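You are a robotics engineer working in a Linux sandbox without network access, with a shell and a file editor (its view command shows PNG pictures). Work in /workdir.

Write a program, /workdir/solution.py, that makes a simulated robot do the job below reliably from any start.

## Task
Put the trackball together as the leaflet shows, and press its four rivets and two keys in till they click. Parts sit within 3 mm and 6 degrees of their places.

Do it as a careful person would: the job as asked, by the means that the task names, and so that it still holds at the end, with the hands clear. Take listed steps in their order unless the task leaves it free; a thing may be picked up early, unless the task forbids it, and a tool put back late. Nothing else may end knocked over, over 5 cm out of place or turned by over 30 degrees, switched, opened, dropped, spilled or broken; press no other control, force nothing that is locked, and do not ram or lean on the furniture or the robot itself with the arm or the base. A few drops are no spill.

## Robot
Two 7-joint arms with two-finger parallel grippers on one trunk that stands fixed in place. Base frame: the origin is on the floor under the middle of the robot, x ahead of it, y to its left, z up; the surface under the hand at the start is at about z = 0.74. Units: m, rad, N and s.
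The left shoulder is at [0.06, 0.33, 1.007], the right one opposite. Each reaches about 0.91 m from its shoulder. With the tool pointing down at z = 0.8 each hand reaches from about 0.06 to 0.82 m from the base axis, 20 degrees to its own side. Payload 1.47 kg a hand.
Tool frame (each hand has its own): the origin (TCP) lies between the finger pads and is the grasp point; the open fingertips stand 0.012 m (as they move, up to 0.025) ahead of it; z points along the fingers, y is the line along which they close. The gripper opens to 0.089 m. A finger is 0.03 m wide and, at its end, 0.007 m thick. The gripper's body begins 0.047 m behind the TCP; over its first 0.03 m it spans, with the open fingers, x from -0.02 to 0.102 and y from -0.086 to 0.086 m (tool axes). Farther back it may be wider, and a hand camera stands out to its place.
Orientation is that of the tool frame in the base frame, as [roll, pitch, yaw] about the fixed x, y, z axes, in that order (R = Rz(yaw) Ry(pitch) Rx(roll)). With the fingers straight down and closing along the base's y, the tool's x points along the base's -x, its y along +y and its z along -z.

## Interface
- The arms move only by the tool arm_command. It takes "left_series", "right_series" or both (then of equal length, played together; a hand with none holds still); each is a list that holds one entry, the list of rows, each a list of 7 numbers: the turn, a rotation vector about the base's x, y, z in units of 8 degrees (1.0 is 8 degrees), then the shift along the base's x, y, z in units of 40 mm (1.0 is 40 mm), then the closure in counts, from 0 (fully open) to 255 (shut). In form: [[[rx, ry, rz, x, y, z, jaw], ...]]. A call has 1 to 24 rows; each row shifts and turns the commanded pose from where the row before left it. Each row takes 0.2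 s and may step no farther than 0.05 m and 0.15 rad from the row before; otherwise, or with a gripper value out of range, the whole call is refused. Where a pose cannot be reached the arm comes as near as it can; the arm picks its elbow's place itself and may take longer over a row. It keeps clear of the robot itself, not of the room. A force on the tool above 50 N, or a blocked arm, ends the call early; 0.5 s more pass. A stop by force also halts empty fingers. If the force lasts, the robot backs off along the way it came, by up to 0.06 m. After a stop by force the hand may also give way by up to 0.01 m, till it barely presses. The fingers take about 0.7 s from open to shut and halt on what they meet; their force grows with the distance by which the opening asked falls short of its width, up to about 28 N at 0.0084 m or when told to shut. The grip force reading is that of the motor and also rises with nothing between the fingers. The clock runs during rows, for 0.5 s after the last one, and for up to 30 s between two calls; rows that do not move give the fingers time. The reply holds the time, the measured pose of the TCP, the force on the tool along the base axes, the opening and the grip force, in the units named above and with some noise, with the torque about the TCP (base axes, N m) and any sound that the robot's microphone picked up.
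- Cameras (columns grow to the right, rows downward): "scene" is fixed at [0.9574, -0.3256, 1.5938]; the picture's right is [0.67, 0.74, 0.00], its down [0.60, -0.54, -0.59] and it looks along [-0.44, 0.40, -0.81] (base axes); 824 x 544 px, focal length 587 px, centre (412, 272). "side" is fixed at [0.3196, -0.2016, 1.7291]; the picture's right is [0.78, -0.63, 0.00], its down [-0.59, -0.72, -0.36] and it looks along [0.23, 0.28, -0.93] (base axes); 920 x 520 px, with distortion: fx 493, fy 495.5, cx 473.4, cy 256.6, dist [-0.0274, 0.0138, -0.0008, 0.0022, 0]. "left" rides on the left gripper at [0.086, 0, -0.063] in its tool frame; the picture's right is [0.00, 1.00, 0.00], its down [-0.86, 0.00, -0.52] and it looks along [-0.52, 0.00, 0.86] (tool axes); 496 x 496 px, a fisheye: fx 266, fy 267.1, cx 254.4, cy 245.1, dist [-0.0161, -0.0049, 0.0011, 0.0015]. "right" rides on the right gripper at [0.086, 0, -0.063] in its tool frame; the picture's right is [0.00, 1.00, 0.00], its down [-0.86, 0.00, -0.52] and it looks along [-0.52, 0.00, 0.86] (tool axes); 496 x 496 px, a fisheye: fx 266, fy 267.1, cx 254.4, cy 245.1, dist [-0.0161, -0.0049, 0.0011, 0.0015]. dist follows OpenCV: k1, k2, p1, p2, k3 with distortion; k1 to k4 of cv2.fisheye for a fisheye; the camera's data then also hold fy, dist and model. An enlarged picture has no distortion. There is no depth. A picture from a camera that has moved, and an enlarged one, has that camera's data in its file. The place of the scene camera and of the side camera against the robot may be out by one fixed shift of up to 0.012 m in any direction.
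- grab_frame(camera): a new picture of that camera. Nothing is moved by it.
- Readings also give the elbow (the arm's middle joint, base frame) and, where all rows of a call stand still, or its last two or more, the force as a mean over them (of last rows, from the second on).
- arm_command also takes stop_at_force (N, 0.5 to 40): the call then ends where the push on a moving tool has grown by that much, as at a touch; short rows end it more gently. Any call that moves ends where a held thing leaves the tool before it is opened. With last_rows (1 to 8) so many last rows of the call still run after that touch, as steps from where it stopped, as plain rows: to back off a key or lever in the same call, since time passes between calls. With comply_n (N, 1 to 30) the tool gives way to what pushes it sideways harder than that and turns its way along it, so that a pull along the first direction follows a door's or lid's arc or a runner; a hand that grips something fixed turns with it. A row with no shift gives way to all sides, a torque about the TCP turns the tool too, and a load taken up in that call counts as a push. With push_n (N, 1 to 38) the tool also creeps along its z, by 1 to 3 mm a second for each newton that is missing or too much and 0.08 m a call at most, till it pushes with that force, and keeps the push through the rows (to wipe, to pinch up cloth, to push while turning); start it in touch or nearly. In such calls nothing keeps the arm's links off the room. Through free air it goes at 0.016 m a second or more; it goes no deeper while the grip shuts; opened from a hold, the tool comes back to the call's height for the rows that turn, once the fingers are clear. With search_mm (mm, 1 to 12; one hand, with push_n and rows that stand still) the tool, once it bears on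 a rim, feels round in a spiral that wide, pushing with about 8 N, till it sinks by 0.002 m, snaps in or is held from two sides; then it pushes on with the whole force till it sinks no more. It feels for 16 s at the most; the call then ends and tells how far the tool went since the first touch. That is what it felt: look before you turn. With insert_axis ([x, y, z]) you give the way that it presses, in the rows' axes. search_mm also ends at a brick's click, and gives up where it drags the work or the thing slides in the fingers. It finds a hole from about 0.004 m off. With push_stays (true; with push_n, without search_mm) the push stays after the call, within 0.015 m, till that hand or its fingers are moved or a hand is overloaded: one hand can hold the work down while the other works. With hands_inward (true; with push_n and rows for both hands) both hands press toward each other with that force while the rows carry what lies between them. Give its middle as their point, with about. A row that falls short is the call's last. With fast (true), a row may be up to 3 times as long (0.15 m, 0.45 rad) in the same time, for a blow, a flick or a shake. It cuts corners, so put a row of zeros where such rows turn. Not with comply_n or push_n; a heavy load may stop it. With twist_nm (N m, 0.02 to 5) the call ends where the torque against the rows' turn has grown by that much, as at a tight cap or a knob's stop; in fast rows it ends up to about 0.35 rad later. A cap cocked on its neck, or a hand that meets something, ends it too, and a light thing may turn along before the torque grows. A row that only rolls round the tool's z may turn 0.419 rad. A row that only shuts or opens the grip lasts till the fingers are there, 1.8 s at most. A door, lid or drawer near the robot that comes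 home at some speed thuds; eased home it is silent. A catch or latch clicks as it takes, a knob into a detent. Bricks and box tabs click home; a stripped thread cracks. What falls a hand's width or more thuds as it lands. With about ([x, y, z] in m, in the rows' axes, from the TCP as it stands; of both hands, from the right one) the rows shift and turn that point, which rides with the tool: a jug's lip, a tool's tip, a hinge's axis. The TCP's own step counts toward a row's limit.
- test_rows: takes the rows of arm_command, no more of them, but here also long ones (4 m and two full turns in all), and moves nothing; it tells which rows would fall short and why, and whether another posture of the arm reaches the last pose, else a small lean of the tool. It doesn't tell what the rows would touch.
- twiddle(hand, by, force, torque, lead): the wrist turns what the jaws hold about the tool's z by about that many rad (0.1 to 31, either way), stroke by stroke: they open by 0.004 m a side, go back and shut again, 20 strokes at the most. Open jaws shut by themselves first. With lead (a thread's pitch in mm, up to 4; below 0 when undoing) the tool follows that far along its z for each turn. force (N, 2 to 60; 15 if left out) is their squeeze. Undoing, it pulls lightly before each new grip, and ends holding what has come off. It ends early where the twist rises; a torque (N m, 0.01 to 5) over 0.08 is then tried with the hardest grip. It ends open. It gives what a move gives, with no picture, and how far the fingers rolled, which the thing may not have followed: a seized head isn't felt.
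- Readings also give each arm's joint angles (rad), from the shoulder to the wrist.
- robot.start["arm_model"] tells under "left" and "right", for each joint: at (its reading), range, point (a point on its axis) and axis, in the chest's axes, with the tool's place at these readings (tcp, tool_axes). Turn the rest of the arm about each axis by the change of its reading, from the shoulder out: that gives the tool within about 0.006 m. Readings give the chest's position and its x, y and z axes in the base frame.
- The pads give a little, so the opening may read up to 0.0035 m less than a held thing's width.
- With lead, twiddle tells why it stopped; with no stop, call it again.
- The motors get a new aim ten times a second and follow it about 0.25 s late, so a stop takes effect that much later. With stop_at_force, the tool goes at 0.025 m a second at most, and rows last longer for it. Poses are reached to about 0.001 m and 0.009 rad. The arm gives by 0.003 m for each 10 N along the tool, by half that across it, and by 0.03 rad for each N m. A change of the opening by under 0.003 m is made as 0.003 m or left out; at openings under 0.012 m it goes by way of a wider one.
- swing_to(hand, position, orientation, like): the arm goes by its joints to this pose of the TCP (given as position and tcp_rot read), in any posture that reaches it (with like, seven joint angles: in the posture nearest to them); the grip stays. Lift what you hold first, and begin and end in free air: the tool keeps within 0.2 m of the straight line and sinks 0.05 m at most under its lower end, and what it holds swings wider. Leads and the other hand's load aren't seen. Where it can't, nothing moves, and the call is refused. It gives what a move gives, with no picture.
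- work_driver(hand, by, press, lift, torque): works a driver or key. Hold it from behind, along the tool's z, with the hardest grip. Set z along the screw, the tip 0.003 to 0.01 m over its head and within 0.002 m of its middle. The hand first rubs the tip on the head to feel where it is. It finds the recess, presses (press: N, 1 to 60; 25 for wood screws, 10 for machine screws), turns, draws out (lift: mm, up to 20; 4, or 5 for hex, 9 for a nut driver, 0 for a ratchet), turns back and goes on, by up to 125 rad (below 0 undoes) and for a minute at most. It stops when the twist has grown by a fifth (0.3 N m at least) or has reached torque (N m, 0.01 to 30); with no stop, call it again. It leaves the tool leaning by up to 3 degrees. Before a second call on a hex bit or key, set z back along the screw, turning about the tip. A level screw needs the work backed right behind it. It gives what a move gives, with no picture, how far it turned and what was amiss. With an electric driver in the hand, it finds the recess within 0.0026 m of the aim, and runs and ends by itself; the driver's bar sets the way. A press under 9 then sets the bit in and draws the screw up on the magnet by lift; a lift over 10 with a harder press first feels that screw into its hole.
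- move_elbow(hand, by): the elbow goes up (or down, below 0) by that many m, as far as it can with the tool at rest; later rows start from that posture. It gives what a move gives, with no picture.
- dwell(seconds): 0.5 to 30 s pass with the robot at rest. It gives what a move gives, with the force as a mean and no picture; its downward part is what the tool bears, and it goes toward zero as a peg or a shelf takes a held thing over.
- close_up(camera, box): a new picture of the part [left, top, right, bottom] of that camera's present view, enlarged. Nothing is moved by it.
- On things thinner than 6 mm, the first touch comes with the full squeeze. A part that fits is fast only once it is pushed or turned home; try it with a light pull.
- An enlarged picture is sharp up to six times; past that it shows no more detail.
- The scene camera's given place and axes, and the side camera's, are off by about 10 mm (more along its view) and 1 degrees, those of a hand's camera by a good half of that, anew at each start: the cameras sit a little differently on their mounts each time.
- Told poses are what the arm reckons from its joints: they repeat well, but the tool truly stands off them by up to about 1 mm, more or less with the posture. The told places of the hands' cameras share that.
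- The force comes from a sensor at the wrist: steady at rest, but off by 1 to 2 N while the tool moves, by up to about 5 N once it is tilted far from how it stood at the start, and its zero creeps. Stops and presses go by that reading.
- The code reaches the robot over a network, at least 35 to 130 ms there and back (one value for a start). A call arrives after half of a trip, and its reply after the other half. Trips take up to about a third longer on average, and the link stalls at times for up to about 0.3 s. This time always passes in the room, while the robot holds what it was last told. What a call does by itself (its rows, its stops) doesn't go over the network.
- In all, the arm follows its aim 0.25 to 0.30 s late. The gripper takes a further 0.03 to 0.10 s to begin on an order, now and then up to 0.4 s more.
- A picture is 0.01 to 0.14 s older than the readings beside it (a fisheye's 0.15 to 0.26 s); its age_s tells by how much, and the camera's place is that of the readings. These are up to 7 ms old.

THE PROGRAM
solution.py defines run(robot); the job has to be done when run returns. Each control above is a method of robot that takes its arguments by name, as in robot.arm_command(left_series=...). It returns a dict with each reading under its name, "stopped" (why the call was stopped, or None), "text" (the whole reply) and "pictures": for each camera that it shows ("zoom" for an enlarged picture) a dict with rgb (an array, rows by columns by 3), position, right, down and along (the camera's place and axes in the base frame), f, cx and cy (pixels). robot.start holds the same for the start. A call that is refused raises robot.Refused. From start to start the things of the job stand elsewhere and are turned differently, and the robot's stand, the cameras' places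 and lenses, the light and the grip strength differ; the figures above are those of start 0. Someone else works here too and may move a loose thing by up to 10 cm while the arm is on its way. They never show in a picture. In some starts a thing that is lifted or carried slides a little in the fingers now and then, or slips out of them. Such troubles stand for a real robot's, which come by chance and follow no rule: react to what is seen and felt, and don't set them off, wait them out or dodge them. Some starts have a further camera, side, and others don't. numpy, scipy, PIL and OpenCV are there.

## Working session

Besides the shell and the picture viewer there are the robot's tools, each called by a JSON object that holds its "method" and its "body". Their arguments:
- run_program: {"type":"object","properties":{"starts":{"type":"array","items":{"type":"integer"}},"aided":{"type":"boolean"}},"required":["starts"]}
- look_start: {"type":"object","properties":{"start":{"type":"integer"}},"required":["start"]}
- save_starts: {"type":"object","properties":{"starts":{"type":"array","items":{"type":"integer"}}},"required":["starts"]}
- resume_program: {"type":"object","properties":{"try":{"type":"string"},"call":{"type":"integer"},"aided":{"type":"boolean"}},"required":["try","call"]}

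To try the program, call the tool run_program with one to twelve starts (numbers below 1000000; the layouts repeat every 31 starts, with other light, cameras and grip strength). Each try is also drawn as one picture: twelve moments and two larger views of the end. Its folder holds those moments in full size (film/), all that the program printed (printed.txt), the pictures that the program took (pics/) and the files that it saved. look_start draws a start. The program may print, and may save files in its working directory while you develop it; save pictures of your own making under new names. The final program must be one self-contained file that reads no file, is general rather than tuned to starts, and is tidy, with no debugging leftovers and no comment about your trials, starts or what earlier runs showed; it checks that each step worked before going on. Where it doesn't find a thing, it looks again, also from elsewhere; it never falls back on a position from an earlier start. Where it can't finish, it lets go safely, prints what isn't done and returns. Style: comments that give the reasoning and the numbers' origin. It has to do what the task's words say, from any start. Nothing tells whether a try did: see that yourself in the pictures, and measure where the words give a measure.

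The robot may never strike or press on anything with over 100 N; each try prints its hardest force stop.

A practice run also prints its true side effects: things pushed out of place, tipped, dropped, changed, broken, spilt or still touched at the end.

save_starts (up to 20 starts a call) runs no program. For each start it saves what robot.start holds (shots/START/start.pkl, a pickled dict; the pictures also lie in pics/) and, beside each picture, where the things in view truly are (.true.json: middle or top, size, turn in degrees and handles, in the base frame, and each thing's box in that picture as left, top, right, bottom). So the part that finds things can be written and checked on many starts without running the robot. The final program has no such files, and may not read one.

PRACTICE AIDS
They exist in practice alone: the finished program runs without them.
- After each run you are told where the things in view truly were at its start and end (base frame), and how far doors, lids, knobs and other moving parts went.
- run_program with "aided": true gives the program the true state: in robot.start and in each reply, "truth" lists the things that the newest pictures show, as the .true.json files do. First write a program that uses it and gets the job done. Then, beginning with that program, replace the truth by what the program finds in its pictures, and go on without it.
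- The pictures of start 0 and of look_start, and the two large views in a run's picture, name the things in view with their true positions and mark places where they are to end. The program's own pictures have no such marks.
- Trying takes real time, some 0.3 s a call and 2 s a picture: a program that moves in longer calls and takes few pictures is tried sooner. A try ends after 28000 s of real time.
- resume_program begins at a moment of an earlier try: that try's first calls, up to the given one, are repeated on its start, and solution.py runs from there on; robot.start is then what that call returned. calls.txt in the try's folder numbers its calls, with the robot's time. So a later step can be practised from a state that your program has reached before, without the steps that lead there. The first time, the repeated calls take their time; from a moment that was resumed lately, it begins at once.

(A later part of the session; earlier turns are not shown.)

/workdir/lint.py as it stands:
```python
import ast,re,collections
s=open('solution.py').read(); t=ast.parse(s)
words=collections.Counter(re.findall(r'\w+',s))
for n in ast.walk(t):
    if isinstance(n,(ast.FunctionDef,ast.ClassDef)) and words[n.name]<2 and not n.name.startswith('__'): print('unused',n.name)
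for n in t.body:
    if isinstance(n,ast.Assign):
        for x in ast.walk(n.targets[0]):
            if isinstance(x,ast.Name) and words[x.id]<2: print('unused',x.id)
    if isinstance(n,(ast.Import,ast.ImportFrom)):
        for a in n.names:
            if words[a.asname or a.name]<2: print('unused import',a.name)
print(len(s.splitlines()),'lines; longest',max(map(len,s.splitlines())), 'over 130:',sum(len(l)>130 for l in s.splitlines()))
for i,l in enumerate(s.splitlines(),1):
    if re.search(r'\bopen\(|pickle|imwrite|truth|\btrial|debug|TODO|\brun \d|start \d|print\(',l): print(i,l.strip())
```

View /workdir/runs/042_start152/film.png

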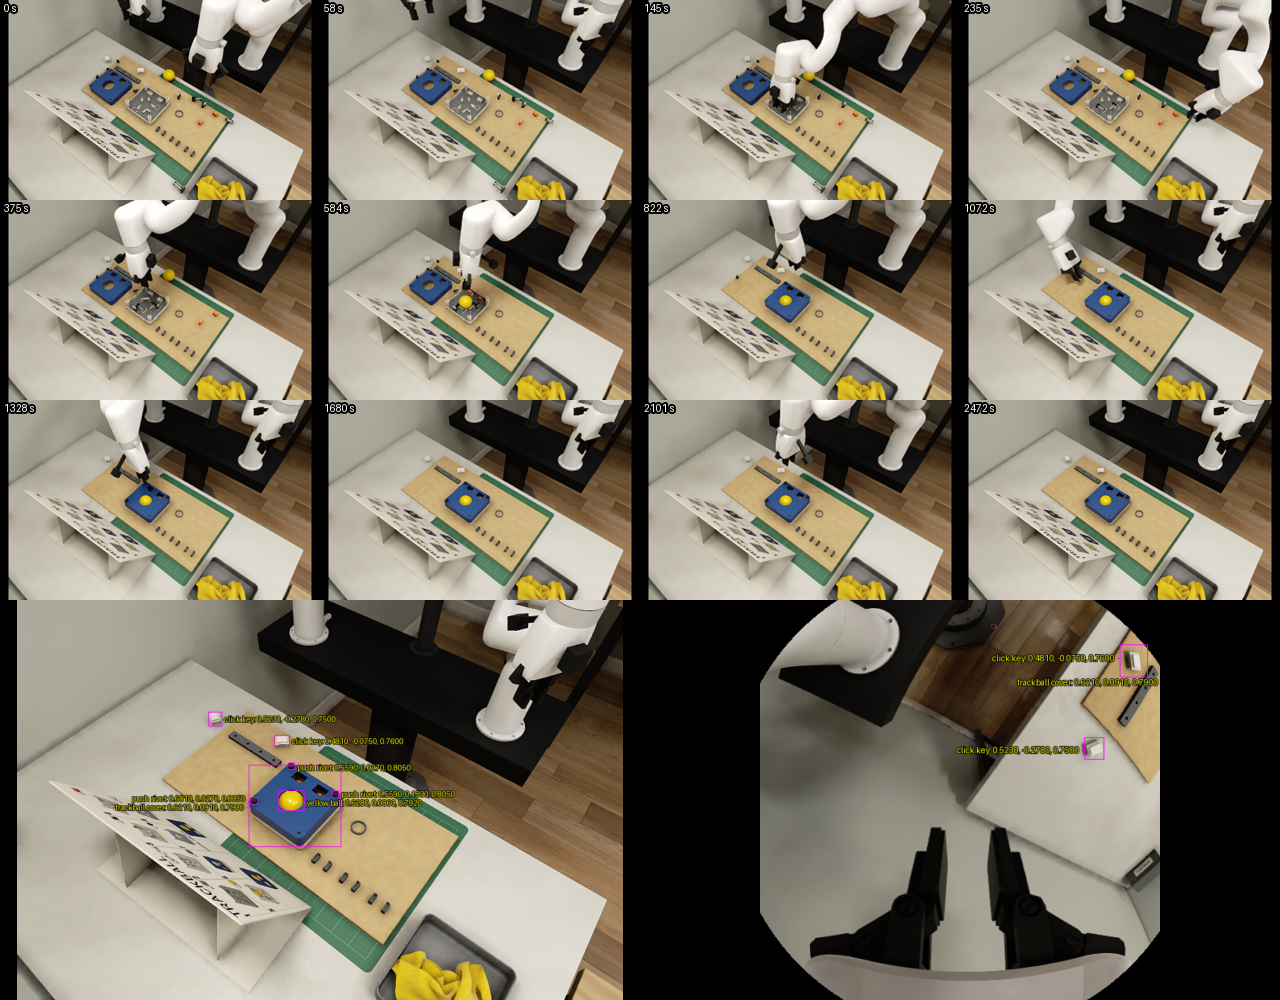

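```bash
cd /workdir; md5sum solution.py final_042.py; wc solution.py; python3 lint.py 2>&1 | tail -5; python3 -c "import ast;ast.parse(open('solution.py').read());print('ok')"; grep -nE "open\(|truth|pickle|np\.load|imread|imwrite|\.save\(" solution.py | head; ls runs | tail -14; cat runs/042_start152/printed.txt
```

```text
fd6f9aa3ed7a17b1f9926d8ddc5d9669  solution.py
fd6f9aa3ed7a17b1f9926d8ddc5d9669  final_042.py
  2190  16089 122269 solution.py
2190 lines; longest 130 over 130: 0
2169 print(f"Step {step + 1}, {verb} the {STEPS[step][0]}: {trouble}.")
2179 print(f"Looking over the table: {trouble}.")
2190 print(f"Not done: {'; '.join(left)}." if left else "The trackball is together, and its rivets and keys have clicked.")
ok
041_start136
041_start143
042_start146
042_start147
042_start148
042_start149
042_start150
042_start151
042_start152
042_start153
042_start154
042_start155
042_start156
042_start157
Step 11, put in the rivet: the rivet is not rightly in the fingers.
Step 11, put in the rivet: the left arm did not get there (stopped (left hand): the held thing left the tool; the commanded pose is now the measured one).
Step 11, put in the rivet: the rivet is not where it was.
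Step 12, put in the rivet: the rivet cannot be gripped where it seems to lie.
Step 13, put in the rivet: the rivet cannot be gripped where it seems to lie.
Step 13, put in the rivet: the rivet cannot be gripped where it seems to lie.
Step 13, put in the rivet: the rivet cannot be gripped where it seems to lie.
Step 13, put in the rivet: the rivet is not where it was.
Step 13, put in the rivet: the rivet is not where it was.
Step 13, put in the rivet: no rivet is to be seen.
Step 13, put in the rivet: no rivet is to be seen.
Step 13, put in the rivet: the rivet cannot be gripped where it seems to lie.
Step 13, put in the rivet: the rivet cannot be gripped where it seems to lie.
Step 13, put in the rivet: the rivet cannot be gripped where it seems to lie.
Step 13, put in the rivet: the rivet cannot be gripped where it seems to lie.
Step 13, put in the rivet: the rivet cannot be gripped where it seems to lie.
Not done: put in the rivet (step 13); press the rivet (step 10); press the rivet (step 11); press the rivet (step 12); press the rivet (step 13); put in the key (step 14); put in the key (step 15); press the key (step 14); press the key (step 15).
```

View /workdir/runs/042_start157/film.png

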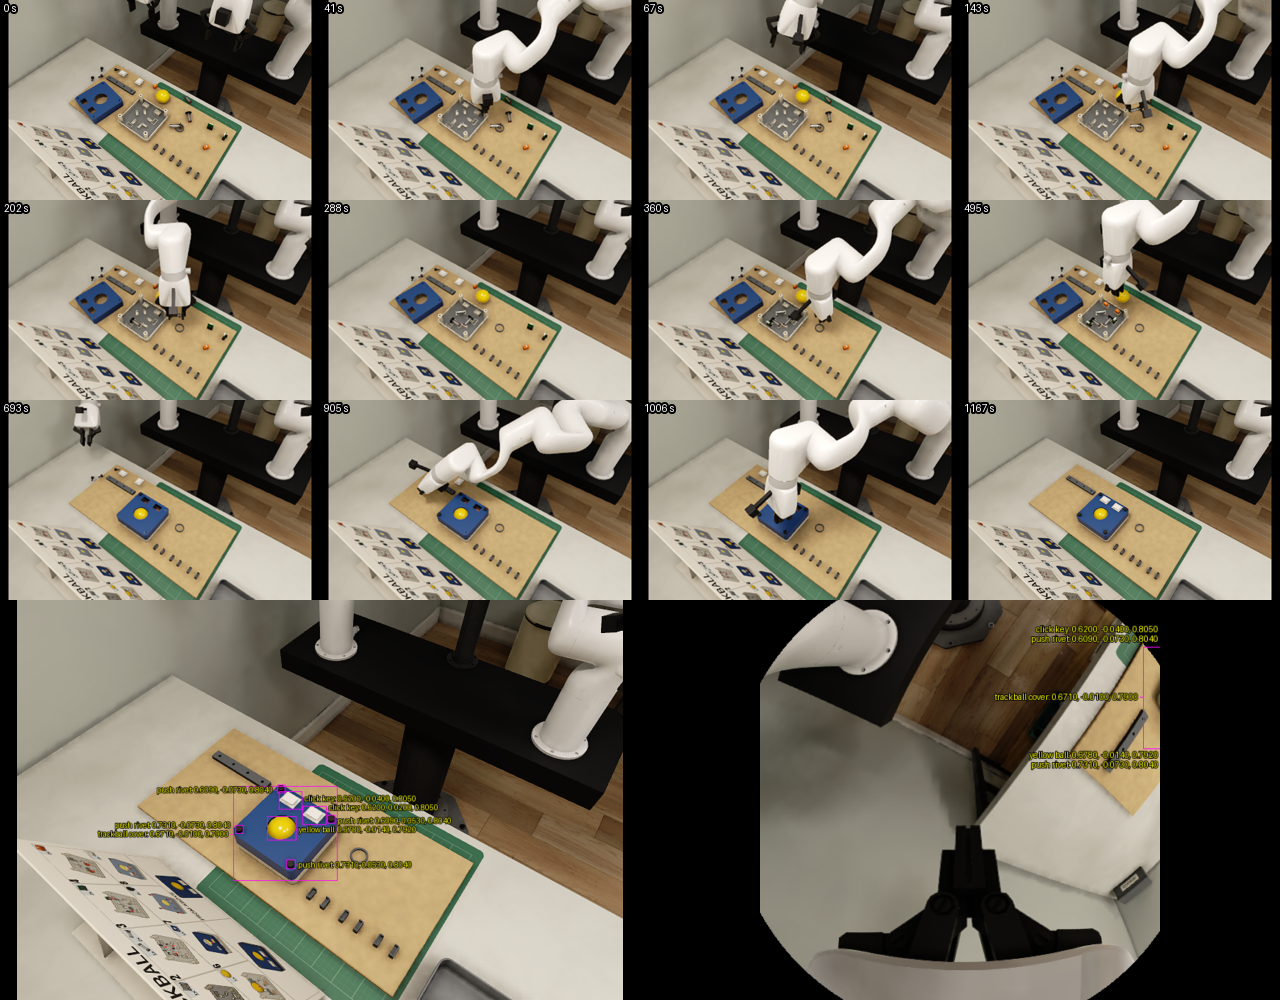

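```bash
cd /workdir; for s in $(seq 146 157); do echo "== $s"; [ $s = 152 ] && { tail -1 runs/042_start$s/printed.txt | cut -c1-120; continue; }; cat runs/042_start$s/printed.txt | cut -c1-190; done; echo; grep -c "left the tool" runs/042_start*/printed.txt
```

```text
== 146
Step 3, put in the idler: the idler is not rightly in the fingers.
The trackball is together, and its rivets and keys have clicked.
== 147
The trackball is together, and its rivets and keys have clicked.
== 148
Step 3, put in the idler: the left arm did not get there (stopped (left hand): the held thing left the tool; the commanded pose is now the measured one).
Step 7, put in the switch: the left arm did not get there (stopped (left hand): the held thing left the tool; the commanded pose is now the measured one).
Step 7, put in the switch: not in its place: switch.
The trackball is together, and its rivets and keys have clicked.
== 149
Step 9, put in the cover: the cover is not rightly in the fingers.
The trackball is together, and its rivets and keys have clicked.
== 150
The trackball is together, and its rivets and keys have clicked.
== 151
Step 5, put in the sensor: the sensor is not where it was.
Step 13, put in the rivet: the rivet is not where it was.
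The trackball is together, and its rivets and keys have clicked.
== 152
Not done: put in the rivet (step 13); press the rivet (step 10); press the rivet (step 11); press the rivet (step 12); p
== 153
Step 3, put in the idler: the idler is not where it was.
Step 15, put in the key: the key is not where it was.
The trackball is together, and its rivets and keys have clicked.
== 154
Step 2, put in the encoder: the left arm did not get there (stopped (left hand): the held thing left the tool; the commanded pose is now the measured one).
Step 7, put in the switch: the left arm did not get there (stopped (left hand): the held thing left the tool; the commanded pose is now the measured one).
Step 9, put in the cover: the right arm did not get there (stopped (right hand): the held thing left the tool; the commanded pose is now the measured one).
Step 13, put in the rivet: the rivet cannot be gripped where it seems to lie.
Step 13, put in the rivet: the rivet cannot be gripped where it seems to lie.
Step 13, put in the rivet: the left arm did not get there (it fell short).
Step 13, put in the rivet: the left arm did not get there (stopped (left hand): the held thing left the tool; the commanded pose is now the measured one).
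The trackball is together, and its rivets and keys have clicked.
== 155
The trackball is together, and its rivets and keys have clicked.
== 156
Step 1, put in the encoder: the left arm did not get there (stopped (left hand): the held thing left the tool; the commanded pose is now the measured one).
Step 13, put in the rivet: the rivet is not rightly in the fingers.
The trackball is together, and its rivets and keys have clicked.
== 157
Step 12, put in the rivet: the right arm did not get there (stopped (right hand): the held thing left the tool; the commanded pose is now the measured one).
The trackball is together, and its rivets and keys have clicked.

runs/042_start146/printed.txt:0
runs/042_start147/printed.txt:0
runs/042_start148/printed.txt:2
runs/042_start149/printed.txt:0
runs/042_start150/printed.txt:0
runs/042_start151/printed.txt:0
runs/042_start152/printed.txt:1
runs/042_start153/printed.txt:0
runs/042_start154/printed.txt:4
runs/042_start155/printed.txt:0
runs/042_start156/printed.txt:1
runs/042_start157/printed.txt:1
```

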